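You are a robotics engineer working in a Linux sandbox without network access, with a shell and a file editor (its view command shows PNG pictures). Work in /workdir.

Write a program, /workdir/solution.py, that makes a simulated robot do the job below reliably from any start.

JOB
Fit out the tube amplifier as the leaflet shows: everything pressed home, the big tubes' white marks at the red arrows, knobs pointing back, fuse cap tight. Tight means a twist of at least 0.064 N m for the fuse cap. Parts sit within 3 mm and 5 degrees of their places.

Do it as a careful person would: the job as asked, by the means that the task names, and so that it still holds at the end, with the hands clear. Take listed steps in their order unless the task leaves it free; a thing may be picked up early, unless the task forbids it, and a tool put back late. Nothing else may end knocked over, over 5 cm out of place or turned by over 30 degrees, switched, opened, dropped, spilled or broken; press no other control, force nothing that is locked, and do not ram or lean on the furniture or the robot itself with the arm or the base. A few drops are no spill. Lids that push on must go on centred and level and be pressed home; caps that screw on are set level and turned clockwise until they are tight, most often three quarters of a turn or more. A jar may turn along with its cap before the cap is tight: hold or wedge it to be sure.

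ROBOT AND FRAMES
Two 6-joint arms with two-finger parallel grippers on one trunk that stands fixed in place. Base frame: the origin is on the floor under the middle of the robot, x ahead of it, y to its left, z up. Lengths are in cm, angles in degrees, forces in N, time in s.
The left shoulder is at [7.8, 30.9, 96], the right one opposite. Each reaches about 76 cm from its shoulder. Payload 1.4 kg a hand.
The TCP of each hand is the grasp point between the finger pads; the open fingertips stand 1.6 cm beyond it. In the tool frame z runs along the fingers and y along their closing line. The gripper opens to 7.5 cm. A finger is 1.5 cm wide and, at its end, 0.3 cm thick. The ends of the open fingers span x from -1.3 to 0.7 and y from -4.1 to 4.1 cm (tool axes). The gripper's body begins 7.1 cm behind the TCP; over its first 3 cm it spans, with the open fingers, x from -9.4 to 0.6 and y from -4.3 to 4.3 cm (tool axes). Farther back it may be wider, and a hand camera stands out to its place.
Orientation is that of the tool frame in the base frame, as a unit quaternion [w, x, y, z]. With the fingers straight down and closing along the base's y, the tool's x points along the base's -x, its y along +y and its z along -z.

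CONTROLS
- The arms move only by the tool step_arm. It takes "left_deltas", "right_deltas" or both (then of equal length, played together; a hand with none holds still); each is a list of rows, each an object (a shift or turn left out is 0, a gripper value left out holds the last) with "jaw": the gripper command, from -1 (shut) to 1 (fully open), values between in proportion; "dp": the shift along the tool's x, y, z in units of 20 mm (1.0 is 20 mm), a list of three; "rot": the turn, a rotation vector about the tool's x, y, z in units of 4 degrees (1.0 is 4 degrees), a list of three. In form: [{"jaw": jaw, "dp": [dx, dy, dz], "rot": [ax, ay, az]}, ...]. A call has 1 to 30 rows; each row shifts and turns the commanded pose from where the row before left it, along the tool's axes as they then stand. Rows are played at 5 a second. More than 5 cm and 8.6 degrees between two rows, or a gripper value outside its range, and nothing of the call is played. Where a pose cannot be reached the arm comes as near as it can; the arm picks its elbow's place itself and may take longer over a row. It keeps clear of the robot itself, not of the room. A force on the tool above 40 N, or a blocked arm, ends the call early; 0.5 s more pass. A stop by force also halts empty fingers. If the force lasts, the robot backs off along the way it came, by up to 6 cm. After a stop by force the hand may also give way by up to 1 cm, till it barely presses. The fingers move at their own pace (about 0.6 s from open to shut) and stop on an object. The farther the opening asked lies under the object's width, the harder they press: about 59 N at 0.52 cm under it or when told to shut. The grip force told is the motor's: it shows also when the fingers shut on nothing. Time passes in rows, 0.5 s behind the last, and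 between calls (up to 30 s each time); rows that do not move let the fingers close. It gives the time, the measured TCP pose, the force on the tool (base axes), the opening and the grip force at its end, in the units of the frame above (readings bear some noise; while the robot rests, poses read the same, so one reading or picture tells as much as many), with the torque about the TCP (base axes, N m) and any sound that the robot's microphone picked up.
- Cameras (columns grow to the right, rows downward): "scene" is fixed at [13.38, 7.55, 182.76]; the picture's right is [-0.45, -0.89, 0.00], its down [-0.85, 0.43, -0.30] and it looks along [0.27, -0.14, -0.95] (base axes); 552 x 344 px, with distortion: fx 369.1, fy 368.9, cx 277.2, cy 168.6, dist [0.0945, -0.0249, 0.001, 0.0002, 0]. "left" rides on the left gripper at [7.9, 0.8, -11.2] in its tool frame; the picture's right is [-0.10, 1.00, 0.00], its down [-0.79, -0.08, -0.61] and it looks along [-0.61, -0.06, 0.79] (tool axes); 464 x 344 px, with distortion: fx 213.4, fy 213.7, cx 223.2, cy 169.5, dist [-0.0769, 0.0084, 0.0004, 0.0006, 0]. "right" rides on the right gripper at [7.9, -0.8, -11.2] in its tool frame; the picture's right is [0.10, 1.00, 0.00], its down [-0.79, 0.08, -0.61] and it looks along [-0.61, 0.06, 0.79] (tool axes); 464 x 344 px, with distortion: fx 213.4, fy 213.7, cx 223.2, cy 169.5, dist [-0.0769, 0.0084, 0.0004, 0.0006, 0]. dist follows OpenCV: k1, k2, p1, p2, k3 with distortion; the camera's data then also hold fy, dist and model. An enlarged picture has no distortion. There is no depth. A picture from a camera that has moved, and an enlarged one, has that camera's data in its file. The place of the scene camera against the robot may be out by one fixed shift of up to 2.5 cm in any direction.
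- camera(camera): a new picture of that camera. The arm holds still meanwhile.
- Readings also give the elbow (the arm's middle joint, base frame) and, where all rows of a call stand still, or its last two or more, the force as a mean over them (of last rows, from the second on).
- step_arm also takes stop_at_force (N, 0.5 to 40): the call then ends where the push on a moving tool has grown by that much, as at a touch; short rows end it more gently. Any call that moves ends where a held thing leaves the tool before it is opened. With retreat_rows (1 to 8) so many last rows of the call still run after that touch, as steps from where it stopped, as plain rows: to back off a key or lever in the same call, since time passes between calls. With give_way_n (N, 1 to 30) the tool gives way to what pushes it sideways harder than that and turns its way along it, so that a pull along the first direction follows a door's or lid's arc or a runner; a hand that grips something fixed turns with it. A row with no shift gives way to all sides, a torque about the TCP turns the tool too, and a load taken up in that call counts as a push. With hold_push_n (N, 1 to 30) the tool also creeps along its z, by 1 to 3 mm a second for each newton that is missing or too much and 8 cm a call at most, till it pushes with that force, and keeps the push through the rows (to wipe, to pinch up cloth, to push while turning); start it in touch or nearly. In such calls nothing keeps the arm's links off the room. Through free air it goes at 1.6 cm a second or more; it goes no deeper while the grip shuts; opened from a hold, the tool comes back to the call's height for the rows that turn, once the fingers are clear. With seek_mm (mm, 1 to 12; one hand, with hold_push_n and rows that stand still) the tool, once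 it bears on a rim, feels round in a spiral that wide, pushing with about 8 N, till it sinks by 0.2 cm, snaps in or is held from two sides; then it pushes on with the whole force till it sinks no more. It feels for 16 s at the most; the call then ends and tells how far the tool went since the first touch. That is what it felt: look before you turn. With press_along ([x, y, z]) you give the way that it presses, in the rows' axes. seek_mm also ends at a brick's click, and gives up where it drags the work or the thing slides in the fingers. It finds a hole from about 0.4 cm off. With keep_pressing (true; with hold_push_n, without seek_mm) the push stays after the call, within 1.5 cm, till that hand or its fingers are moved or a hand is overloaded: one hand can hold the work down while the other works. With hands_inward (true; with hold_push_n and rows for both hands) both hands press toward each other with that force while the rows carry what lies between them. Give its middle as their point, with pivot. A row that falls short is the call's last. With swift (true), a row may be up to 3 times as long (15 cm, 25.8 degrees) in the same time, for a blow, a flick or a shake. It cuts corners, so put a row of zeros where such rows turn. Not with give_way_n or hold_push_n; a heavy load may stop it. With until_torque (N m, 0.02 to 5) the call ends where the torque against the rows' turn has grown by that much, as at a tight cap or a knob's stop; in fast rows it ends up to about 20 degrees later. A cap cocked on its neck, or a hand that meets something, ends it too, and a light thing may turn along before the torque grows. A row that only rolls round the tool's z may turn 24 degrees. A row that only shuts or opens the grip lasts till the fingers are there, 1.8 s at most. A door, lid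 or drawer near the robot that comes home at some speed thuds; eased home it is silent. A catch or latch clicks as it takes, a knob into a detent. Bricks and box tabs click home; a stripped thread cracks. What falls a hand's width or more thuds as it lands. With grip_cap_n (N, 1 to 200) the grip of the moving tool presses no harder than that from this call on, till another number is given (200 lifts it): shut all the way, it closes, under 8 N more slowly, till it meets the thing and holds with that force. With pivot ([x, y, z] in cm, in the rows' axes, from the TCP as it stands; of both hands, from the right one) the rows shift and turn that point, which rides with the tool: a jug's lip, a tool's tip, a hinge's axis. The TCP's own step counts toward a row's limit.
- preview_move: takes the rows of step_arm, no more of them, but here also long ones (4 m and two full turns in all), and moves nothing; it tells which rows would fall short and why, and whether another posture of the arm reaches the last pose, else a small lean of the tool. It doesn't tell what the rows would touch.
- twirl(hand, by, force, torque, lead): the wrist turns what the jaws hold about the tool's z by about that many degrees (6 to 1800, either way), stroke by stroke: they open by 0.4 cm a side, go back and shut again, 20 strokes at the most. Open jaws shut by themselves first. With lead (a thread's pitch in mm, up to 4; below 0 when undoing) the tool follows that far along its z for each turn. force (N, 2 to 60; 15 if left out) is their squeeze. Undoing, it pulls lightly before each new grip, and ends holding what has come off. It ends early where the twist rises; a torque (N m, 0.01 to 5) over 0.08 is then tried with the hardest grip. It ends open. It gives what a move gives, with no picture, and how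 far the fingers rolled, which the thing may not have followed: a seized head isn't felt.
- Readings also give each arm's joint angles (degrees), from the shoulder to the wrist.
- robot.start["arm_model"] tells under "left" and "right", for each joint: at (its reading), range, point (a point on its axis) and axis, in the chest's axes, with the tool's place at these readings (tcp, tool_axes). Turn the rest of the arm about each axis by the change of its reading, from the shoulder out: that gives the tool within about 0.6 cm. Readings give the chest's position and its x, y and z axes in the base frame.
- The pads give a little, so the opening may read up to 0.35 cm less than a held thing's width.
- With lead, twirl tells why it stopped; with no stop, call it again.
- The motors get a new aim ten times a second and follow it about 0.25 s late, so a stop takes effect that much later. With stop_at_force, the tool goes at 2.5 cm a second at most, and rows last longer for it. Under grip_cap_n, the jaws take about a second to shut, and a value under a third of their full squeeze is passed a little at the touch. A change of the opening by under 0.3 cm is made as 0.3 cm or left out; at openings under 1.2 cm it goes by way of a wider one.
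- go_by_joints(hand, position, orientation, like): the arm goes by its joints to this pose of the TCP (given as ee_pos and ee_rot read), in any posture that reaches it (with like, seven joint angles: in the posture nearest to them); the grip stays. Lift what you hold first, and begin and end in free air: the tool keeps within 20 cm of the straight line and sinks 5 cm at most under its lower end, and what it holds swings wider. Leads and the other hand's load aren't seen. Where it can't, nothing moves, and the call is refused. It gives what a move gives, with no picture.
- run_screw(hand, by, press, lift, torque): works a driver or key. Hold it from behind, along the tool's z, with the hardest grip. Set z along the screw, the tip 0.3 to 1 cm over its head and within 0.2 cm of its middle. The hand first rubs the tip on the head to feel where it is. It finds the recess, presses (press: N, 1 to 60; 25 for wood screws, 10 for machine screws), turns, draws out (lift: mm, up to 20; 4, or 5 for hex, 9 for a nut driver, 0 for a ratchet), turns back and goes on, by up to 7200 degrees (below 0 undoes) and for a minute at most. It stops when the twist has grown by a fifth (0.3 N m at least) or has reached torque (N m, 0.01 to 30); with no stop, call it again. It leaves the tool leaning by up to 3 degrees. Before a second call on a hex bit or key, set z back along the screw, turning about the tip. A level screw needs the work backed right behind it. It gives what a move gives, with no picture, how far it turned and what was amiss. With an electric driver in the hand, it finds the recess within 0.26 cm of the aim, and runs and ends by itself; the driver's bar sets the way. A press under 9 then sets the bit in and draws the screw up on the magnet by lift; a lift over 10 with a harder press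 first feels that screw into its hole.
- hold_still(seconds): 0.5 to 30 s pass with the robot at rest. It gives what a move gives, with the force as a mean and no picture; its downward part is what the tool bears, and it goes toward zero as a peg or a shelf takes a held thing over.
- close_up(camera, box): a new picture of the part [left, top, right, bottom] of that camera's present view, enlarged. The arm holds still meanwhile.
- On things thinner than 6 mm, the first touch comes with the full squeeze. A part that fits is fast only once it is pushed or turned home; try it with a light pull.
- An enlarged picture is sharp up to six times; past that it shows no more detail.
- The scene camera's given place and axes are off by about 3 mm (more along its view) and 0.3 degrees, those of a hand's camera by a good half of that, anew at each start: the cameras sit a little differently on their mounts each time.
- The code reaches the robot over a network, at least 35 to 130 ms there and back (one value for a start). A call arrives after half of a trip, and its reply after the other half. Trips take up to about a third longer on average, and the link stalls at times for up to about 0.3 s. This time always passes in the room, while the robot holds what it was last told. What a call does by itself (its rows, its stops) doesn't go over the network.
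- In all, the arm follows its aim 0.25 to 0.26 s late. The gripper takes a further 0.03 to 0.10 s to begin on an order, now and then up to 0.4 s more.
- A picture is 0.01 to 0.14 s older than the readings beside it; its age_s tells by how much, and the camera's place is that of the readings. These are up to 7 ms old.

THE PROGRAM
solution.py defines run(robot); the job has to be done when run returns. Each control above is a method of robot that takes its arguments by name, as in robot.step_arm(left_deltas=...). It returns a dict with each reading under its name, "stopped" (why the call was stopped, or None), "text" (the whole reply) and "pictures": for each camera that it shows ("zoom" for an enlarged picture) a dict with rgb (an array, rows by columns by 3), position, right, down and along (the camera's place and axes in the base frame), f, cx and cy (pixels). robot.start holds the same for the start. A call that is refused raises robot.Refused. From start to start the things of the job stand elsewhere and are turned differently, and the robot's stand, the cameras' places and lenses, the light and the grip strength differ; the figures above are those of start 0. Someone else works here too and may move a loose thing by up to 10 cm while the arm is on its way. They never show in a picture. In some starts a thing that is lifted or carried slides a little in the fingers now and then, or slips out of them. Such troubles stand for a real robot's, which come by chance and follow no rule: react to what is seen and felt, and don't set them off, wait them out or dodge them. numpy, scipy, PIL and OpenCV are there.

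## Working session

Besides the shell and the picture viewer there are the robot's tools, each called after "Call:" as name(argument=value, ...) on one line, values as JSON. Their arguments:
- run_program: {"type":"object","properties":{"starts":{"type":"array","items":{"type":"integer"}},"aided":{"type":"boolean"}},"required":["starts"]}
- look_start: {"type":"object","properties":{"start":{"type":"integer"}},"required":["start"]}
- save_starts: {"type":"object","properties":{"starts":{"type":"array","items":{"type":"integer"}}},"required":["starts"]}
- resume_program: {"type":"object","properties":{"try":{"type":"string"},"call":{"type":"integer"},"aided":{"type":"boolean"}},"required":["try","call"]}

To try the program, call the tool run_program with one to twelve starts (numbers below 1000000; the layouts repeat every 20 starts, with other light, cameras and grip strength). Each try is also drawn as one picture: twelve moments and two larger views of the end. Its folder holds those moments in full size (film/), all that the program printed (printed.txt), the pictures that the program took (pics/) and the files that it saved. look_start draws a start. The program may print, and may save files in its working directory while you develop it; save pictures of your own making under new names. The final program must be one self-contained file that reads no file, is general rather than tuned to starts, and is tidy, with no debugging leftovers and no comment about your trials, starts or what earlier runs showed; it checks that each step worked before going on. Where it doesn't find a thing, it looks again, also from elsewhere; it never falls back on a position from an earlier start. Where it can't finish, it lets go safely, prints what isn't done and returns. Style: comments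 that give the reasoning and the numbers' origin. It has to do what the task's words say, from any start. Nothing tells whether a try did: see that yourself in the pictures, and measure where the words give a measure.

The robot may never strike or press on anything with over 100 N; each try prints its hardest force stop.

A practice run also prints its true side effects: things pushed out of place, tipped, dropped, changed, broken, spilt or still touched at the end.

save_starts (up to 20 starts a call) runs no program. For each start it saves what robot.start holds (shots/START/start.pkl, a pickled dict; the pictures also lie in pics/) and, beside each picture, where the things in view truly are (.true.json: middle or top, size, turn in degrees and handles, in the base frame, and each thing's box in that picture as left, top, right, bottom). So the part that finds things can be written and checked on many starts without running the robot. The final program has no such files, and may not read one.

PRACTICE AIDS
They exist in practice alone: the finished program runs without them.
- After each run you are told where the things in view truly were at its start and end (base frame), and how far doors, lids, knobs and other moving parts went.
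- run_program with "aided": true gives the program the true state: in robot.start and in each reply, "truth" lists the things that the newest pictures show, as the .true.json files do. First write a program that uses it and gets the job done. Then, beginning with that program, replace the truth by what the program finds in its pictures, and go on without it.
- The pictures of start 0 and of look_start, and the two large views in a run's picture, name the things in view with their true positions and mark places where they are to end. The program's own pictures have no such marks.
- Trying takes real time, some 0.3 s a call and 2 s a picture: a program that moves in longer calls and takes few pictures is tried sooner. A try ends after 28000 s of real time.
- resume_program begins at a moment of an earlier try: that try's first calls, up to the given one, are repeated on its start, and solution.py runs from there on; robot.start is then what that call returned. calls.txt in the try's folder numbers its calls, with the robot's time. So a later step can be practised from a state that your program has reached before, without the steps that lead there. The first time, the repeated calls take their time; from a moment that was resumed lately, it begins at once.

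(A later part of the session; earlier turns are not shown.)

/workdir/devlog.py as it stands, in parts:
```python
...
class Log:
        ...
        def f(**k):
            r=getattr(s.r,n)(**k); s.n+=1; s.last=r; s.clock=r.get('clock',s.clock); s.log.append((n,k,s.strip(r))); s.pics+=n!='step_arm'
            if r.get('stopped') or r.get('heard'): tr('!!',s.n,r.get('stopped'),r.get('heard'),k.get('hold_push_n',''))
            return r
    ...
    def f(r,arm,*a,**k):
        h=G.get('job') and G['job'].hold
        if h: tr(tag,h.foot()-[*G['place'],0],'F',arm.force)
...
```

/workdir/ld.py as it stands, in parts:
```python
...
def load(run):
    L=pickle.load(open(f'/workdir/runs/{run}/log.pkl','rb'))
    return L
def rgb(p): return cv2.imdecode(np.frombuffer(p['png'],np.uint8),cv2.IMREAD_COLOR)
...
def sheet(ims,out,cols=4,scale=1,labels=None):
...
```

```bash
cd /workdir && awk '/===== knob/{p=1} p' runs/024_start19/trace.txt | grep -vE "land|  aim|look" | sed 's/ | raw.*//; s/  */ /g' | cut -c1-150 | head -120
```

```text
 835.0 ===== knob (-6.6, 4.5) call 546
 835.0 choose ('[-14.3 -18.58 -4.92] y-40.0 t0.4', 'right', (-30, 35, 0.0))
 854.8 inspect knob True sh 0.92/89 [1.1] M [-14.31 -18.57 -4.96] y-40.1 t0.3 err [-0.01 0.03 -0. ] yaw -0.1 tilt 0
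 854.8 inspect knob True sh 0.83/67 [1.2] - [-14.32 -24.37 -4.97] y65.2 t0.6 err [-0.02 0.02 -0.01] yaw 0.2 tilt 0
 854.8 inspect knob True sh 0.88/80 [0.9] M [-14.3 -12.77 -4.96] y25.0 t0.1 err [-0. 0.03 0. ] yaw -0.0 tilt 0
 859.8 inspect knob True sh 0.83/71 [1.3] - [-14.29 -18.54 -4.97] y-40.1 t0.2 err [ 0. 0.06 -0.01] yaw -0.1 tilt 0
 869.8 taken 1.94 inside [ 1.17 -0.06 2.17]
 876.0 RESYNC [-0.15 2.05 -1.97 -0.46 -0.03 -0.79] sag [ 0.84 -3.22 0.27 3.22 1. 1.52]
 876.0 watch sh 0.83/62 [1.3] - [-7.22 4.11 4.01] y-0.4 t0.6 err [-0.01 0.01 -0.03] yaw -0.4 tilt 0
 881.5 watch sh 0.87/69 [1.2] - [-6.8 4.61 1.56] y0.2 t0.2 err [ 0. 0.01 -0.08] yaw 0.2 tilt 0
 893.2 watch sh 0.90/71 [1.2] - [-6.67 4.49 1.71] y0.4 t0.2 err [-0.07 -0.01 -0.03] yaw -0.6 tilt 0
 904.7 watch sh 0.82/65 [1.2] - [-6.65 4.41 2.29] y0.0 t0.1 err [-0.05 0.01 -0.05] yaw 0.0 tilt 0
 916.1 inspect knob True sh 0.93/90 [0.7] M [-6.59 4.49 0.42] y0.2 t0.5 err [ 0.02 -0.01 -0.02] yaw 0.2 tilt 0
 917.5 inspect knob True sh 0.89/85 [0.3] M [-6.58 4.49 0.41] y0.2 t0.5 err [ 0.03 -0.01 -0.03] yaw 0.2 tilt 0
 922.3 inspect knob True sh 0.88/74 [0.6] - [-6.58 4.49 0.43] y0.1 t0.3 err [ 0.03 -0.01 -0.01] yaw 0.1 tilt 0
 932.5 taken 1.94 inside [ 1.12 -0.01 2.29]
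 938.5 !! 614 None snap 20
 942.4 bore [ 0.14 -0.1 0.29] F [-1.3 -0.9 0.2]
 942.4 pressed True slip [-0.02 -0.1 -0.03]
 947.4 RESYNC [-0.23 1.24 -5.05 3.23 -0.52 -0.1 ] sag [ 0.63 -3.77 1.48 2.55 1.06 1.66]
 947.4 inspect knob True sh 0.87/76 [0.2] - [-6.59 4.51 0.3 ] y-0.6 t0.2 err [ 0.02 0.01 -0.04] yaw -0.6 tilt 0
 949.1 inspect knob True sh 0.91/84 [0.5] M [-6.57 4.51 0.29] y-0.2 t0.3 err [ 0.04 0.01 -0.05] yaw -0.2 tilt 0
 949.1 ===== knob (-6.6, -1.0) call 627
 949.1 choose ('[-14.3 -12.77 -4.96] y25.0 t0.1', 'right', (40, 35, 0.0))
 960.8 RESYNC [-0.08 -2.02 2.35 -0.84 0.16 -0.15] sag [ 0.76 -3.71 1.28 2.75 1.26 1.6 ]
 960.8 inspect knob True sh 0.88/82 [0.6] M [-14.3 -12.77 -4.97] y25.0 t0.2 err [ 0. 0.02 -0.01] yaw -0.0 tilt 0
 965.4 inspect knob True sh 0.88/70 [0.6] - [-14.3 -12.76 -4.96] y25.0 t0.1 err [ 0. 0.04 -0. ] yaw -0.0 tilt 0
 969.7 taken 1.97 inside [1.02 0.01 2.3 ]
 975.0 RESYNC [-0.22 2.4 -2.2 0.73 0.17 0.32] sag [ 0.93 -4.01 1.33 2.98 1.41 1.74]
 975.0 watch sh 0.81/59 [0.5] - [-7.01 -1.1 4.28] y0.6 t0.9 err [-0.02 -0.01 -0.06] yaw -0.4 tilt 1
 980.6 watch sh 0.87/65 [0.7] - [-6.75 -1.01 1.8 ] y-0.6 t0.7 err [-0.03 -0.01 -0.04] yaw -0.6 tilt 1
 991.9 inspect knob True sh 0.91/87 [0.4] M [-6.54 -0.98 0.4 ] y0.3 t0.2 err [-0.04 0.02 -0.04] yaw 0.3 tilt 0
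 993.4 inspect knob True sh 0.89/87 [0.3] M [-6.54 -0.97 0.4 ] y0.1 t0.2 err [-0.03 0.03 -0.04] yaw 0.1 tilt 0
 997.9 inspect knob True sh 0.86/71 [0.5] - [-6.55 -0.97 0.42] y0.1 t0.2 err [-0.05 0.03 -0.02] yaw 0.1 tilt 0
1007.8 taken 1.97 inside [ 0.97 -0.08 2.21]
1014.0 !! 674 None snap 20
1017.9 bore [ 0.12 -0.04 0.24] F [-0.4 0. 2.1]
1017.9 pressed True slip [-0.01 -0.15 -0.02]
1022.6 RESYNC [-0.03 1.11 -3.23 1.96 -0.33 -0.13] sag [ 0.66 -4.68 2.67 2.07 0.92 1.08]
1022.6 inspect knob True sh 0.88/72 [0.1] - [-6.57 -0.99 0.29] y-0.5 t0.1 err [ 0.03 0.01 -0.05] yaw 2.5 tilt 0
1024.3 inspect knob True sh 0.89/84 [0.6] M [-6.57 -0.99 0.29] y-2.9 t0.3 err [ 0.03 0.01 -0.05] yaw 0.1 tilt 0
1024.3 ===== knob (-6.6, -6.5) call 687
1024.3 choose ('[-14.31 -30.17 -4.95] y-15.2 t0.2', 'right', (50, 35, 0.0))
1034.2 RESYNC [-1.78 -1.77 0.94 0.8 -1.07 -1.73] sag [ 0.68 -4.36 2.22 2.31 1.07 1.08]
1034.2 inspect knob True sh 0.88/79 [3.0] M [-14.3 -30.23 -5.05] y-15.1 t0.2 err [ 0. -0.04 -0.09] yaw -0.1 tilt 0
1034.2 inspect knob True sh 0.95/73 [2.4] - [-14.32 -24.42 -5.01] y65.2 t0.5 err [-0.02 -0.03 -0.05] yaw 0.2 tilt 0
1038.9 inspect knob True sh 0.80/64 [1.4] - [-14.3 -30.24 -5.02] y-15.1 t0.1 err [-0. -0.04 -0.06] yaw -0.1 tilt 0
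1046.1 taken 1.97 inside [1.08 0.14 2.24]
1052.3 RESYNC [ 0.26 2.64 -2.27 0.04 -0.16 0.21] sag [ 0.59 -4.93 2.71 2.15 1.36 1.39]
1052.3 watch sh 0.82/64 [1.6] - [-6.98 -7.12 4.29] y-0.3 t1.1 err [ 0.01 0.1 -0.15] yaw -0.3 tilt 1
1057.9 watch sh 0.87/70 [1.3] - [-6.77 -6.6 1.98] y-0.1 t0.3 err [-0.06 0.1 -0.06] yaw -0.1 tilt 0
1069.5 watch sh 0.90/71 [1.4] - [-6.48 -6.46 2.1 ] y-0.0 t0.1 err [ 0.02 0.14 -0.14] yaw -1.0 tilt 0
1081.0 inspect knob True sh 0.86/85 [0.2] M [-6.57 -6.45 0.39] y-1.5 t0.1 err [-0.07 0.05 -0.05] yaw -2.5 tilt 0
1082.5 inspect knob True sh 0.81/78 [0.1] M [-6.57 -6.45 0.39] y-1.4 t0.1 err [-0.07 0.05 -0.05] yaw -2.4 tilt 0
1087.1 inspect knob True sh 0.74/65 [0.5] - [-6.57 -6.45 0.41] y-1.4 t0.1 err [-0.07 0.05 -0.03] yaw -2.4 tilt 0
1094.2 taken 1.97 inside [1.15 0.06 2.29]
1098.1 !! 742 None snap 
1098.1 pressed True slip [-0.05 -0.18 -0.14]
1103.0 inspect knob True sh 0.84/81 [0.2] M [-6.59 -6.45 0.27] y4.1 t0.1 err [-0.09 0.05 -0.07] yaw -0.9 tilt 0
1103.0 ===== knob (-6.6, -12.0) call 748
1103.0 choose ('[-14.32 -24.42 -5.01] y65.2 t0.5', 'right', (60, 35, 0.0))
1109.1 RESYNC [-0.55 -2.07 0.64 1.08 -0.34 -0.37] sag [ 0.62 -4.9 3.03 1.67 1.2 1.4 ]
1109.1 inspect knob True sh 0.91/86 [1.7] M [-14.36 -24.42 -5. ] y65.2 t0.4 err [-0.06 -0.02 -0.04] yaw 0.2 tilt 0
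1113.7 inspect knob True sh 0.85/71 [1.6] - [-14.38 -24.41 -4.98] y65.2 t0.3 err [-0.08 -0.02 -0.02] yaw 0.2 tilt 0
1118.0 taken 1.94 inside [1.05 0.03 2.18]
1125.4 RESYNC [ 0.59 2.66 -2.43 1.33 0.5 0.28] sag [ 0.55 -5.03 3.22 1.59 1.31 1.4 ]
1125.4 watch sh 0.90/70 [1.4] - [ -6.74 -12.38 4.29] y-0.1 t1.3 err [ 0.04 0.01 -0.05] yaw -0.1 tilt 1
1131.0 watch sh 0.90/70 [1.4] - [ -6.64 -11.98 1.75] y-0.0 t0.2 err [ 0.06 0.03 -0.09] yaw -0.0 tilt 0
1142.4 inspect knob True sh 0.94/89 [0.2] M [ -6.59 -11.98 0.41] y-0.2 t0.4 err [ 0.02 0.02 -0.03] yaw -0.2 tilt 0
1143.9 inspect knob True sh 0.92/85 [0.2] M [ -6.58 -11.98 0.41] y-0.2 t0.4 err [ 0.03 0.02 -0.03] yaw -0.2 tilt 0
1148.7 inspect knob True sh 0.91/75 [0.5] - [ -6.59 -11.98 0.42] y-0.2 t0.4 err [ 0.02 0.02 -0.02] yaw -0.2 tilt 0
1150.2 taken 1.94 inside [1.14 0.01 2.24]
1156.3 !! 792 None snap 20
1160.2 bore [ 0.09 -0.02 0.26] F [-0.9 -0.4 0.6]
1160.2 pressed True slip [-0.04 -0.01 -0.08]
1165.2 RESYNC [-0.14 1.2 -2.98 2.05 -0.14 -0.03] sag [ 0.43 -5.34 3.47 1.65 1.02 1.35]
1165.2 inspect knob True sh 0.90/75 [0.2] - [ -6.57 -11.97 0.3 ] y-0.1 t0.2 err [-0.07 0.03 -0.04] yaw -1.1 tilt 0
1166.8 inspect knob True sh 0.95/91 [0.5] M [ -6.57 -11.97 0.28] y0.4 t0.3 err [-0.06 0.03 -0.06] yaw -0.6 tilt 0
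1171.2 RESYNC [-3.31 0.27 -1.51 1.53 -1.74 -3.17] sag [ 0.5 -5.2 3.43 1.48 1.26 1.21]
1171.2 END calls 806 pics 376 cpu 181
```

```bash
cd /workdir && cat tk.py && cat ld.py | head -40
```

```text
import pickle,sys,numpy as np
run,name,a,b=sys.argv[1],sys.argv[2],float(sys.argv[3]),float(sys.argv[4]); side=sys.argv[5] if len(sys.argv)>5 else 'right'
L=pickle.load(open(f'runs/{run}/log.pkl','rb'))
for n,k,r in L:
    if 'clock' in r and a<=r['clock']<=b and side+'_ee_pos' in r:
        p=np.array(r[side+'_ee_pos']); T=sorted([t for t in r.get('truth') or [] if name in t['name']],key=lambda t:np.linalg.norm(t['centre']-p))
        print(r['clock'],n[:5],p,r[side+'_gripper_width'],r[side+'_gripper_force'],T and (T[0]['centre'],T[0]['yaw'],T[0]['tilt']))
import pickle,cv2,numpy as np
def load(run):
    L=pickle.load(open(f'/workdir/runs/{run}/log.pkl','rb'))
    return L
def rgb(p): return cv2.imdecode(np.frombuffer(p['png'],np.uint8),cv2.IMREAD_COLOR)
def views(run):
    """list of dict(hand, reading, pics[]) one per rest pose"""
    L=load(run); V=[]; r=L[0][2]; cur=None; cmd=None
    for n,k,o in L[1:]:
        if n=='note': cmd=k.get('cmd',cmd); continue
        if n in('camera','close_up'):
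            if cur is None or cur['cam']!=k['camera']:
                cur=dict(cam=k['camera'],r=r,pics=[],cmd=cmd); V.append(cur)
            p=list(o['pictures'].values())[0]; p['rgb']=rgb(p); cur['pics'].append(p)
        elif 'left_ee_pos' in o: r=o; cur=None
    return V,L[0][2]
def sheet(ims,out,cols=4,scale=1,labels=None):
    h=max(i.shape[0] for i in ims);w=max(i.shape[1] for i in ims)
    rows=(len(ims)+cols-1)//cols; W=np.zeros((rows*h,cols*w,3),np.uint8)
    for k,i in enumerate(ims):
        if i.ndim==2: i=np.dstack([i]*3)
        i=i.copy(); cv2.putText(i,str(labels[k] if labels else k),(2,12),0,0.45,(0,255,0),1)
        W[(k//cols)*h:(k//cols)*h+i.shape[0],(k%cols)*w:(k%cols)*w+i.shape[1]]=i
    if scale!=1: W=cv2.resize(W,None,fx=scale,fy=scale,interpolation=cv2.INTER_AREA if scale<1 else cv2.INTER_CUBIC)
    cv2.imwrite(out,W[:,:,::-1])
```

```bash
cd /workdir && cat src/a_geom.py src/e_parts.py src/f_plan.py
```

```text
from contextlib import suppress
from dataclasses import dataclass
from functools import lru_cache

import cv2
import numpy as np
from scipy.spatial.transform import Rotation

UP = np.array([0.0, 0.0, 1.0])


# ------------------------------------------------------------------ poses
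# A pose is a 4x4 matrix; lengths are in cm, angles in radians unless a name or comment says degrees.

def turn(vector):
    return cv2.Rodrigues(np.asarray(vector, float))[0]


def turn_z(degrees):
    return turn([0.0, 0.0, np.radians(degrees)])


def turn_vector(matrix):
    return Rotation.from_matrix(matrix).as_rotvec()


def pose(rotation=None, position=(0.0, 0.0, 0.0)):
    T = np.eye(4)
    if rotation is not None:
        T[:3, :3] = rotation
    T[:3, 3] = position
    return T


def inverse(T):
    return pose(T[:3, :3].T, -T[:3, :3].T @ T[:3, 3])


def apply(T, points):
    return np.asarray(points, float) @ T[:3, :3].T + T[:3, 3]


def moved(T, step):
    """T shifted by step[:3] and turned about its own origin by step[3:], both in the outer frame's axes."""
    return pose(turn(step[3:]) @ T[:3, :3], T[:3, 3] + step[:3])


def gap(T, U):
    """The step that takes U to T."""
    return np.r_[T[:3, 3] - U[:3, 3], turn_vector(T[:3, :3] @ U[:3, :3].T)]


def unit(v):
    return v / np.maximum(np.linalg.norm(v, axis=-1, keepdims=True), 1e-12)


def wrap(degrees):
    return (degrees + 180.0) % 360.0 - 180.0


# ------------------------------------------------------------------ the parts
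# Every part is round. Its frame has the origin at its foot, z up its axis and x toward its white mark.

@dataclass(eq=False)
class Kind:
    """One kind of part. Shapes and colours were measured in enlarged pictures, the fits by touch."""
    name: str
    length: float
    radius: float
    rims: list              # radius, height, radius of the core that hides the rim's far side, weight
    walls: list             # radius, height from, to, weight
    probe: tuple            # radius and height of a ring of plain colour
    tint: tuple             # that colour over the mat's, as red/green, blue/green and green
    stand: str = None       # which stand has holes for it
    lift: float = 0.0       # how high that stand holds its foot
    mark: np.ndarray = None     # the white mark's corners, anticlockwise as seen


def big_tube(name, length, tint, stand):
    return Kind(name, length, 1.65,
                rims=[(1.634, 1.41, 9, 2), (1.65, 3.33, 9, 1), (1.49, 3.585, 9, 0.5), (0.795, 4.215, 9, 1),
                      (1.275, 4.185, 0.9, 1), (1.275, length - 1.775, 9, 1)],
                walls=[(1.63, 1.6, 3.2, 2), (0.803, 4.4, length - 3.2, 0.7)], probe=(1.64, 2.3), tint=tint, stand=stand, lift=0.18,
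                mark=np.array([(1.625, -0.33, 1.6), (1.625, 0.33, 1.6), (1.625, 0.33, 3.25), (1.625, -0.33, 3.25)]))


OUTPUT = big_tube("output tube", 10.2, (1.53, 0.54, 0.66), "output")
RECTIFIER = big_tube("rectifier tube", 8.0, (2.02, 0.39, 0.7), "rectifier")
DRIVER = Kind("driver tube", 5.4, 1.0, rims=[(0.535, 1.54, 9, 1), (0.86, 1.5, 0.62, 1), (0.855, 4.26, 9, 1)],
              walls=[(0.547, 1.7, 3.6, 1)], probe=(0.55, 2.2), tint=(1.35, 0.74, 0.6), stand="driver", lift=0.5)
SHIELD = Kind("shield", 6.0, 1.29, rims=[(1.286, 6.0, 0, 1), (0.581, 6.0, 0, 1), (1.282, 0.0, 9, 0.7)],
              walls=[(1.284, 0.3, 5.8, 0.3)], probe=(0.93, 6.0), tint=(1.35, 0.67, 2.07))
FUSE = Kind("fuse", 3.2, 0.32, rims=[(0.316, 3.17, 0, 1), (0.315, 2.57, 9, 1), (0.315, 0.63, 9, 1), (0.315, 0.02, 9, 1)],
            walls=[(0.317, 0.05, 0.6, 1), (0.29, 0.75, 2.5, 1), (0.317, 2.65, 3.1, 1)], probe=(0.3, 2.9), tint=(1.46, 0.59, 1.33),
            stand="fuse")
CAP = Kind("fuse cap", 2.4, 1.05, rims=[(1.021, 0.0, 9, 1), (0.933, 2.4, 0, 0.7)], walls=[(1.023, 0.1, 2.2, 1)],
           probe=(1.02, 1.2), tint=(4.1, 0.88, 0.28))
KNOB = Kind("knob", 2.0, 1.25, rims=[(1.24, 0.0, 9, 2), (1.246, 0.31, 1.1, 1), (0.925, 2.02, 0, 0.5)],
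            walls=[(1.243, 0.03, 0.28, 2), (1.031, 0.5, 1.8, 0.5)], probe=(1.03, 1.1), tint=(1.2, 0.84, 0.41),
            mark=np.array([(0.12, -0.136, 2.04), (0.95, -0.136, 2.04), (0.95, 0.136, 2.04), (0.12, 0.136, 2.04)]))


class View:
    """What the camera can see from one place: its pose in the kit's frame, and what stands in its way."""

    def __init__(self, camera, posts, covered=None):
        self.camera, self.posts, self.covered = camera, posts, covered
        self.eye, self.inward = camera[:3, 3], inverse(camera)

    def sees(self, points):
        seen = apply(self.inward, points)
        clear = (seen[:, 2] > 3) & ~hidden(self.eye, points, self.posts)
        return clear if self.covered is None else clear & ~self.covered(seen)

    def colours(self, shot, points):
        """The colours at these points; NaN where one isn't in sight."""
        pixels = shot.pixels(apply(self.inward, points))
        return np.where((self.sees(points) & shot.holds(pixels))[:, None], shot.sample(pixels), np.nan)


def part_edges(kind, eye, pitch=0.2, marked=False):
    """The edges that a part shows to an eye (given in the part's frame)."""
    distance = max(np.hypot(*eye[:2]), 2.0)
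    pieces = []
    for radius, z, core, weight in kind.rims:
        rim = circle((0, 0, z), radius, int(max(2 * np.pi * radius / pitch, 10)), weight=weight)
        core = 9 if eye[2] < z + 1 else core
        pieces.append(rim[(rim.points[:, 0] > radius ** 2 / distance) | (np.abs(rim.points[:, 1]) > core)])
    for radius, low, high, weight in kind.walls:
        x = radius ** 2 / distance
        pieces += [line((x, y, low), (x, y, high), pitch, weight=weight) for y in np.sqrt(radius ** 2 - x * x) * np.array([-1, 1])]
    edges = joined(pieces).placed(pose(turn([0, 0, np.arctan2(eye[1], eye[0])])))
    if marked and kind.mark is not None and mark_faces(kind, eye):
        sides = [line(a, b, 0.1, look=DARKER, weight=2) for a, b in zip(kind.mark, np.roll(kind.mark, -1, 0))]
        edges = joined([edges] + [side for side in sides if len(side) > 7])
    return edges


def mark_faces(kind, eye):
    normal = unit(np.cross(kind.mark[1] - kind.mark[0], kind.mark[2] - kind.mark[1]))
    return normal @ unit(eye - kind.mark.mean(0)) > (0.06 if normal[2] > 0.5 else 0.3)


def part_model(kind, part, view, marked=False):
    """The model for fit_edges whose six parameters move the part (given in the kit's frame)."""
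    def model(x, chosen):
        T = moved(part, x)
        if chosen is None:
            chosen = part_edges(kind, apply(inverse(T), view.eye), 0.12 if kind is FUSE else 0.2, marked)
            chosen = chosen[view.sees(apply(T, chosen.points))]
        return chosen.placed(view.inward @ T), chosen
    return model


def in_sight(kind, part, view):
    """The share of a part's edges that nothing hides."""
    edges = part_edges(kind, apply(inverse(part), view.eye), 0.5)
    return np.average(view.sees(apply(part, edges.points)), weights=edges.weight)


def support(xy):
    """The height of what a part would stand on at these places: the mat, or the table 0.9 cm below it."""
    return np.where(within(xy, MAT, 0), MAT_Z + 0.1, MAT_Z - 0.8)


def part_scores(shot, view, kinds, places):
    """For each kind and place (x, y), from 0 to 1: how well the picture shows such a part standing there."""
    smooth = cv2.GaussianBlur(shot.rgb, (0, 0), max(1.0, shot.f[0] / 330))
    smooth /= 25 + cv2.blur(smooth.mean(2), (7, 7))[..., None]
    gx, gy = (cv2.Sobel(smooth, -1, *order) * max(1.0, shot.f[0] / 330) / 8 for order in ((1, 0), (0, 1)))
    tensor = np.dstack([(a * b).mean(2) for a, b in ((gx, gx), (gx, gy), (gy, gy))])
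    eye, scores = view.eye, []
    toward = unit(np.c_[eye[:2] - places, np.zeros(len(places))])
    axes = np.stack([toward, np.cross(UP, toward), np.broadcast_to(UP, toward.shape)], 1) @ view.camera[:3, :3]
    for kind in kinds:
        feet = np.c_[places, support(places) + kind.lift]
        edges = part_edges(kind, np.array([np.linalg.norm(eye[:2] - places.mean(0)) + 2, 0, eye[2] - MAT_Z]), 0.45)
        edges = edges[edges.points[:, 2] > (1.3 if kind is FUSE else -1)]       # the fuse's foot is in its block
        seen = np.float32(apply(view.inward, feet)[:, None] + edges.points @ axes)
        at = np.float32(shot.pixels(seen))
        tx, ty = np.moveaxis(unit(shot.pixels(seen + 0.02 * np.float32(edges.along @ axes)) - at), 2, 0)
        xx, xy, yy = np.moveaxis(cv2.remap(tensor, at, None, cv2.INTER_LINEAR), 2, 0)
        across = np.sqrt(np.maximum(xx * ty * ty - 2 * xy * tx * ty + yy * tx * tx, 0))
        along = np.sqrt(np.maximum(xx + yy - across ** 2, 0))
        weight = edges.weight * (shot.holds(at) & ~view.covered(seen.reshape(-1, 3)).reshape(at.shape[:2]))
        fit = np.clip((across - 1.5 * along) / 0.025, 0, 1)
        scores.append((fit * weight).sum(1) / np.maximum(weight.sum(1), 0.8 * edges.weight.sum()))
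    return np.array(scores)


def mat_colour(shot, view):
    """The mat's colour in this light, which serves as the white balance."""
    grid = np.stack(np.meshgrid(np.arange(MAT[0] + 0.6, MAT[1]), np.arange(MAT[2] + 0.6, MAT[3]), [MAT_Z]), -1).reshape(-1, 3)
    colours = view.colours(shot, grid[~within(grid, CHASSIS, 1)])
    return np.nanmedian(colours, 0) + 4 if np.isfinite(colours).any() else np.array([58.0, 64.0, 76.0])


def off_colour(kind, part, shot, view, mat):
    """How far a part's colour is from its kind's, in units of what light and shade do to it."""
    angle = np.arctan2(*(view.eye - part[:3, 3])[1::-1]) + np.radians(np.linspace(-65, 65, 14))
    ring = np.stack([kind.probe[0] * np.cos(angle), kind.probe[0] * np.sin(angle), kind.probe[1] + 0 * angle], 1)
    colours = view.colours(shot, part[:3, 3] + ring)
    if np.isfinite(colours[:, 0]).sum() < 5:
        return 2.0
    red, green, blue = (np.nanmedian(colours, 0) + 4) / mat
    return np.linalg.norm(np.log(np.array([red / green, blue / green, green]) / kind.tint) / [0.13, 0.15, 0.4])


def candidates(shot, view, kinds):
    """(score, kind, pose) wherever the picture may show one of these kinds standing beside the chassis."""
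    xs, ys = np.arange(MAT[0] - 10, MAT[1] + 5, 0.2), np.arange(MAT[2] - 10, MAT[3] + 10, 0.2)
    places = np.stack(np.meshgrid(xs, ys, indexing="ij"), -1)
    seen = apply(view.inward, np.dstack([places, np.full(places.shape[:2], MAT_Z + 2)]))
    near = shot.holds(shot.pixels(seen), -10) & (seen[..., 2] > 6) & (seen[..., 2] < 42) & ~within(places, CHASSIS, 0.8)
    if not near.any():
        return []
    found = []
    for kind, scores in zip(kinds, part_scores(shot, view, kinds, places[near])):
        grid = np.zeros(near.shape, np.float32)
        grid[near] = scores
        peaks = (grid > 0.42) & (grid == cv2.dilate(grid, np.ones((9, 9))))
        found += [(score, kind, pose(None, (*xy, support(xy) + kind.lift))) for score, xy in zip(grid[peaks], places[peaks])]
    return found


def find_mark(kind, part, shot, view):
    """The turn (degrees) that brings a part's mark to where the picture shows a white bar on dark, or None."""
    a, b, _, d = kind.mark
    along, across = sorted([b - a, d - a], key=np.linalg.norm, reverse=True)
    bar = kind.mark.mean(0) + np.outer(np.linspace(-0.3, 0.3, 5), along)
    if kind is KNOB:
        flanks = [bar + side * across for side in (-1.1, 1.1)]
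    else:
        flanks = [bar @ turn_z(side) for side in (-21, 21)]
    patch = np.vstack([bar - 0.2 * across, bar + 0.2 * across, *flanks])
    turns = np.arange(-180, 180, 2)
    poses = [part @ pose(turn_z(degrees)) for degrees in turns]
    white = view.colours(shot, np.vstack([apply(T, patch) for T in poses])).min(1).reshape(len(turns), 4, -1) + 10
    white[[not mark_faces(kind, apply(inverse(T), view.eye)) for T in poses]] = np.nan
    contrast = np.nan_to_num(np.log(white[:, :2].min(1) / white[:, 2:].max(1)))
    contrast = np.sort(contrast, 1)[:, 1:].mean(1)
    best = turns[contrast.argmax()]
    if contrast.max() < 0.35:
        return None
    near = (np.abs(wrap(turns - best)) < 20) & (contrast > contrast.max() / 2)
    return best + wrap(turns[near] - best).mean()


# ------------------------------------------------------------------ room for the hand

@lru_cache
def hand_points(opening):
    """Points over the fingers, the gripper's body, the wrist and the camera, in the tool frame."""
    points = []
    for z in np.arange(1.6, -7.2, -0.55):
        back = np.interp(-z, [-1.6, 0, 2.8, 3.9, 4.6], [-0.4, -1.8, -4.6, -6.6, -9.3])
        thickness = np.interp(-z, [-1.6, 0, 3, 7.1], [0.35, 0.75, 1.8, 3.2])
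        points += [(x, side * (opening / 2 + y), z) for x in np.linspace(back, 0.7, int(2 - back)) for y in (0, thickness)
                   for side in (-1, 1)]

    def block(x, y, z):
        grid = np.stack(np.meshgrid(*(np.linspace(a, b, int((b - a) / 1.1) + 2) for a, b in (x, y, z))), -1).reshape(-1, 3)
        return grid[((grid == grid.min(0)) | (grid == grid.max(0))).any(1)]

    return np.vstack([points, block((-9.4, 0.7), (-4.4, 4.4), (-10.1, -7.1)), block((-8.5, 0.0), (-3.6, 3.6), (-24, -10.1)),
                      block((6.8, 10.0), (-2.4, 2.4), (-13.8, -10.6)), block((0.0, 7.0), (-1.5, 1.5), (-15.0, -12.5))])


def clearance(points, posts):
    """The least distance from these points (kit's frame) to the mat, the kit's boxes and the posts."""
    least = points[:, 2].min() - MAT_Z
    for box in BOXES + [LEAFLET]:
        out = np.maximum(np.array(box[0::2]) - points, points - np.array(box[1::2]))
        least = min(least, (np.linalg.norm(np.maximum(out, 0), axis=1) + np.minimum(out.max(1), 0)).min())
    for x, y, radius, z0, z1 in FIXED_POSTS + posts:
        out = np.stack([np.hypot(points[:, 0] - x, points[:, 1] - y) - radius, points[:, 2] - z1], 1)
        least = min(least, (np.linalg.norm(np.maximum(out, 0), axis=1) + np.minimum(out.max(1), 0)).min())
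    return least


def lifted(T, height):
    return pose(T[:3, :3], T[:3, 3] + height * UP)


def ease(arm, tool):
    """How freely the arm stands at a pose: degrees to the nearest joint limit (stretched counts as one), or -1."""
    q = arm.calibration.motors(tool, np.zeros(6), arm.chain.rest)
    return -1.0 if q is None else arm.chain.room(q)


def route(arm, goal, posts, load=()):
    """Poses that take the hand, with the points of its load, up, across and down to goal; None if there are none."""
    start = arm.tool()
    body = np.vstack([hand_points(arm.opening), np.reshape(load, (-1, 3))])
    ends = min(2.0, clearance(apply(start, body), posts), clearance(apply(goal, body), posts))

    def raised(T, height):
        """A pose over T; where the arm is too short for that, the fingers point farther forward."""
        for lean in (0, 7, 14, 21):
            via = lifted(T, max(0, height - T[2, 3])) @ pose(turn([0, -np.radians(lean), 0]))
            if ease(arm, via) > 12:
                return via
        return T

    def free(a, b):
        qa, qb = (arm.calibration.motors(T, np.zeros(6), arm.chain.rest) for T in (a, b))
        count = int(np.linalg.norm(a[:3, 3] - b[:3, 3]) / 1.5 + np.degrees(np.abs(qa - qb).max()) / 8) + 2
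        return min(clearance(apply(arm.calibration.tool(qa + (qb - qa) * t, np.zeros(6)), body), posts)
                   for t in np.linspace(0, 1, count))

    heights = sorted(((a, b) for a in range(0, 25, 4) for b in range(0, 25, 4)), key=sum)
    tried, best = set(), (-np.inf, None)
    for a, b in heights:
        key = (max(a, start[2, 3]), max(b, goal[2, 3]))
        if key in tried:
            continue
        tried.add(key)
        over_start, over_goal = raised(start, a), raised(goal, b)
        room = free(over_start, over_goal)
        if room > best[0] and min(free(start, over_start), free(over_goal, goal)) > ends - 0.4:
            best = room, [via for via, end in ((over_start, start), (over_goal, goal)) if via[2, 3] > end[2, 3]] + [goal]
            if room > 2.0:
                break
    return best[1] if best[0] > 0.8 else None
```

```bash
cd /workdir && cat > ky.py <<'E'
# ky.py run : per knob, the true yaw after every call from the first take on, beside the hand's read yaw
import pickle,sys,numpy as np
from scipy.spatial.transform import Rotation as R
for run in sys.argv[1:]:
    L=pickle.load(open(f'runs/{run}/log.pkl','rb')); out=[]; last=None
    for n,k,r in L:
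        if n!='step_arm' or 'right_deltas' not in k: continue
        p=np.array(r['right_ee_pos']); T=[t for t in r.get('truth') or [] if 'knob' in t['name'] and t['centre'][2]>80 and t['centre'][2]<82.6]
        T=sorted(T,key=lambda t:np.linalg.norm(t['centre']-p))
        if not T or np.linalg.norm((T[0]['centre']-p)[:2])>3.5: continue
        w,x,y,z=r['right_ee_rot']; M=R.from_quat([x,y,z,w]).as_matrix(); yaw=np.degrees(np.arctan2(-M[0,1],M[1,1]))
        t=T[0]; key=round(t['centre'][1])
        if key!=last: print('\n',run,key,end=': '); last=key; y0=yaw
        tag='P%d'%k['hold_push_n'] if 'hold_push_n' in k else 'G' if 'grip_cap_n' in k and r['right_gripper_width']<2.2 else 'O' if 'grip_cap_n' in k else ''
        print('%s%s%+.0f(%+.1f z%d)'%(tag,'*' if r.get('heard') else '',t['yaw']+90,yaw-y0,round(t['centre'][2]*10-817)),end=' ')
print()
E
python3 ky.py 024_start18 024_start19 024_start7 024_start1
```

```text
 024_start18 4: +0(+0.0 z1) +0(+0.2 z1) +0(-0.1 z1) O+0(-0.1 z1) +0(+0.0 z1) +0(-0.1 z1) +0(-0.1 z1) +0(-0.0 z1) G+0(-0.1 z1) +0(+0.4 z1) +0(+0.4 z1) +0(+0.7 z1) P20+0(+0.5 z1) P26*+0(+0.6 z0) +0(+0.1 z0) +0(+0.3 z0) +0(+0.2 z0) +0(+0.2 z0) +0(+0.1 z0) O+0(+0.0 z0) +0(+0.4 z0) +0(-0.5 z0) 
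 024_start18 -1: +0(+0.0 z1) +0(-0.1 z1) +0(-0.1 z1) O+0(-0.1 z1) +0(+0.0 z1) +0(+0.1 z1) +0(+0.1 z1) +0(-0.1 z1) +0(-0.1 z1) +0(+0.0 z1) G+2(-0.1 z1) +1(-0.3 z1) +1(-0.8 z1) +1(-0.9 z1) P20+1(-1.0 z1) P26*+1(-0.6 z0) +1(-0.3 z0) +1(-0.1 z0) +1(-0.1 z0) +1(-0.0 z0) +1(-0.2 z0) +0(-0.3 z0) O+1(-0.2 z0) +1(-0.4 z0) +1(-0.1 z0) 
 024_start18 -6: +0(+0.0 z3) +0(+0.0 z2) +0(+0.0 z2) O+0(+0.0 z1) +0(+0.2 z1) +0(+0.2 z1) +0(+0.0 z1) +0(+0.2 z1) G+0(+0.2 z1) +0(+0.0 z1) +0(-0.1 z1) +0(-0.2 z1) P20*+0(-0.3 z0) +0(-0.3 z0) +0(-0.3 z0) +0(-0.3 z0) +0(-0.3 z0) O+0(-0.4 z0) +0(-0.3 z0) 
 024_start18 -12: +1(+0.0 z2) +1(-0.1 z1) +1(+0.0 z1) O+1(+0.0 z1) +1(+0.1 z1) +1(+0.0 z1) +1(+0.0 z1) +1(+0.2 z1) G+4(-0.0 z1) +3(+0.0 z1) +3(-0.1 z1) +3(-0.2 z1) P20*+3(-0.4 z0) +3(-0.6 z0) +3(-0.6 z0) +3(-0.7 z0) +3(-0.8 z0) O+3(-0.8 z0) +3(-0.7 z0) 
 024_start19 4: +0(+0.0 z1) +0(-0.0 z1) +0(+0.1 z3) O+0(+0.1 z1) +0(-0.0 z1) +0(+0.1 z1) +0(+0.1 z1) +0(+0.1 z1) +0(-0.1 z1) +0(+0.3 z1) +0(+0.2 z1) G+0(+0.2 z1) +0(+0.2 z1) +0(+0.3 z1) +0(+0.3 z1) P20*+0(+0.1 z0) +0(-0.2 z0) +0(-0.2 z0) +0(-0.2 z0) +0(-0.3 z0) O+0(-0.3 z0) +0(-0.3 z0) +0(-0.5 z0) 
 024_start19 -1: +0(+0.0 z1) +0(+0.2 z1) +0(+0.1 z1) O+0(+0.1 z1) +0(+0.2 z1) +0(-0.4 z1) +0(-0.3 z1) +0(-0.2 z1) +0(-0.3 z1) +0(-0.1 z1) +0(-0.2 z1) G-3(-0.2 z1) -3(-0.3 z1) -3(-0.3 z1) -3(-0.4 z1) P20*-3(-0.3 z0) -3(-0.6 z0) -3(-0.4 z0) -3(-0.4 z0) -3(-0.5 z0) O-3(-0.5 z0) -3(-0.5 z0) -3(-0.3 z0) 
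 024_start19 -6: +1(+0.0 z1) +1(-0.2 z1) +1(-0.1 z1) O+1(-0.1 z1) +1(-0.1 z1) +1(-0.2 z1) +1(-0.2 z1) +1(-0.1 z1) +1(-0.2 z1) +1(-0.0 z1) G+3(+0.1 z2) +4(+1.1 z1) +5(+1.4 z1) *+5(+1.4 z0) +5(+1.6 z0) O+5(+1.6 z0) +5(+1.5 z0) 
 024_start19 -12: +0(+0.0 z2) +0(+0.0 z1) +0(+0.1 z1) O+0(+0.1 z1) +0(+0.0 z1) +0(-0.0 z1) +0(+0.1 z1) +0(-0.1 z1) G+0(-0.1 z1) +0(+0.2 z1) +1(+0.3 z1) +1(+0.4 z1) P20*+1(+0.4 z0) +1(+0.1 z0) +1(+0.1 z0) +1(+0.1 z0) +1(+0.1 z0) O+1(+0.1 z0) +1(+0.1 z0) +1(+0.0 z0) 
 024_start7 4: +0(+0.0 z5) +0(-0.2 z1) +0(-0.2 z1) O+0(-0.2 z1) +0(-0.2 z1) +0(-0.1 z1) +0(-0.1 z1) +0(-0.2 z1) +0(-0.1 z1) +0(+0.1 z1) +0(-0.0 z1) G+1(+0.0 z1) +2(+0.5 z1) +2(+1.1 z1) +2(+1.1 z1) P20*+2(+1.1 z0) +2(+0.9 z0) +2(+0.9 z0) +2(+1.0 z0) +2(+1.0 z0) O+2(+1.0 z0) +2(+0.8 z0) +2(+0.8 z0) 
 024_start7 -1: +0(+0.0 z8) +0(+0.1 z1) +0(+0.0 z1) +0(+0.1 z2) O+0(+0.1 z1) +0(+0.0 z1) +0(+0.1 z1) +0(+0.1 z1) +0(+0.1 z1) G+0(+0.1 z2) +0(+0.3 z2) +1(+1.0 z1) +1(+1.2 z1) P20*+1(+1.2 z0) +1(+1.1 z0) +1(+1.0 z0) +1(+1.0 z0) O+1(+1.1 z0) +1(+1.2 z0) +1(+0.6 z0) 
 024_start7 -6: +0(+0.0 z7) +0(+0.1 z4) +0(-0.0 z4) O+0(-0.0 z1) +0(+0.0 z1) +0(+0.0 z1) +0(+0.2 z1) +0(-0.0 z1) G-1(-0.1 z1) -1(-0.1 z1) -1(+0.0 z1) -1(+0.1 z1) P20*-1(+0.1 z0) -1(-0.2 z0) -1(-0.3 z0) -1(-0.2 z0) -1(-0.4 z0) O-1(-0.4 z0) -1(-0.4 z0) 
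 024_start7 -12: -1(+0.0 z6) -1(-0.2 z3) -1(-0.2 z2) O-1(-0.3 z1) -1(-0.3 z1) -1(-0.3 z1) -1(-0.3 z1) -1(-0.0 z1) -1(+0.0 z1) -1(-0.1 z1) G-2(-0.1 z1) -1(+1.2 z1) +0(+1.5 z1) *+0(+1.8 z0) +0(+2.0 z0) O+0(+2.0 z0) +0(+1.7 z0) 
 024_start1 4: -1(+0.0 z1) -1(-0.2 z1) -1(-0.2 z1) O-1(-0.2 z1) -1(-0.2 z1) -1(-0.1 z1) -1(+0.0 z1) -1(+0.1 z1) -1(-0.1 z1) -1(+0.1 z1) G+1(+0.0 z1) +1(+0.7 z1) +2(+1.0 z1) +2(+1.1 z1) P20*+2(+1.1 z0) +2(+0.8 z0) +2(+0.8 z0) +2(+0.8 z0) +2(+0.9 z0) O+1(+0.9 z0) +1(+0.9 z0) +1(+0.7 z0) 
 024_start1 -1: +0(+0.0 z3) +0(-0.2 z3) +0(-0.2 z3) O+0(-0.2 z1) +0(-0.2 z1) +0(-0.0 z1) +0(+0.0 z1) +0(-0.1 z1) +0(-0.0 z1) +0(+0.1 z1) G+0(+0.1 z1) +0(+0.2 z1) +0(+0.5 z1) +0(+0.8 z1) P20+0(+0.7 z1) P26*+0(+1.0 z0) +0(+1.0 z0) +0(+1.2 z0) +0(+1.2 z0) +0(+1.3 z0) O+0(+1.4 z0) +0(+1.6 z0) +0(+1.2 z0) 
 024_start1 -6: +1(+0.0 z8) +1(-0.1 z4) +1(-0.2 z4) O+1(-0.2 z1) +1(-0.2 z1) +1(-0.1 z1) +1(-0.3 z1) +1(+0.2 z1) +1(-0.3 z1) +1(-0.1 z1) +1(+0.1 z1) G+0(+0.1 z1) -1(-0.6 z1) -1(-1.0 z1) *-1(-0.9 z0) -1(-0.9 z0) O-1(-1.0 z0) -1(-1.1 z0) 
 024_start1 -12: +0(+0.0 z1) +0(+0.0 z1) +0(-0.2 z1) O+0(-0.2 z1) +0(-0.2 z1) +0(-0.1 z1) +0(-0.0 z1) +0(+0.3 z1) +0(+0.2 z1) G+4(+0.1 z2) +4(+0.2 z1) +4(+0.5 z1) *+4(+0.7 z0) +4(+0.4 z0) O+4(+0.4 z0) +4(+0.5 z0) 
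```

```bash
cd /workdir && cat > kv.py <<'E'
import sys,pickle,numpy as np,cv2
from ld import *
ims=[];lab=[]
for run in sys.argv[1:]:
    L=load(run); last=None; seen=set(); prev=None
    for i,(n,k,r) in enumerate(L):
        if n=='close_up': last=r['pictures']['zoom']
        if n=='note' and k.get('kind')=='knob':
            if k['tag']=='inspect' and k['pose'][2,3]<-3: prev=last
            if k['tag']=='watch' and prev is not None:
                ims+=[rgb(prev)[::-1,::-1],rgb(last)[::-1,::-1]]; lab+=[run[-2:]+' before',str(k['clock'])]; prev=None
sheet(ims,'v/a.png',8,0.5,lab)
E
python3 kv.py 024_start18 024_start19 024_start7 024_start1
```

```text
(no output)
```

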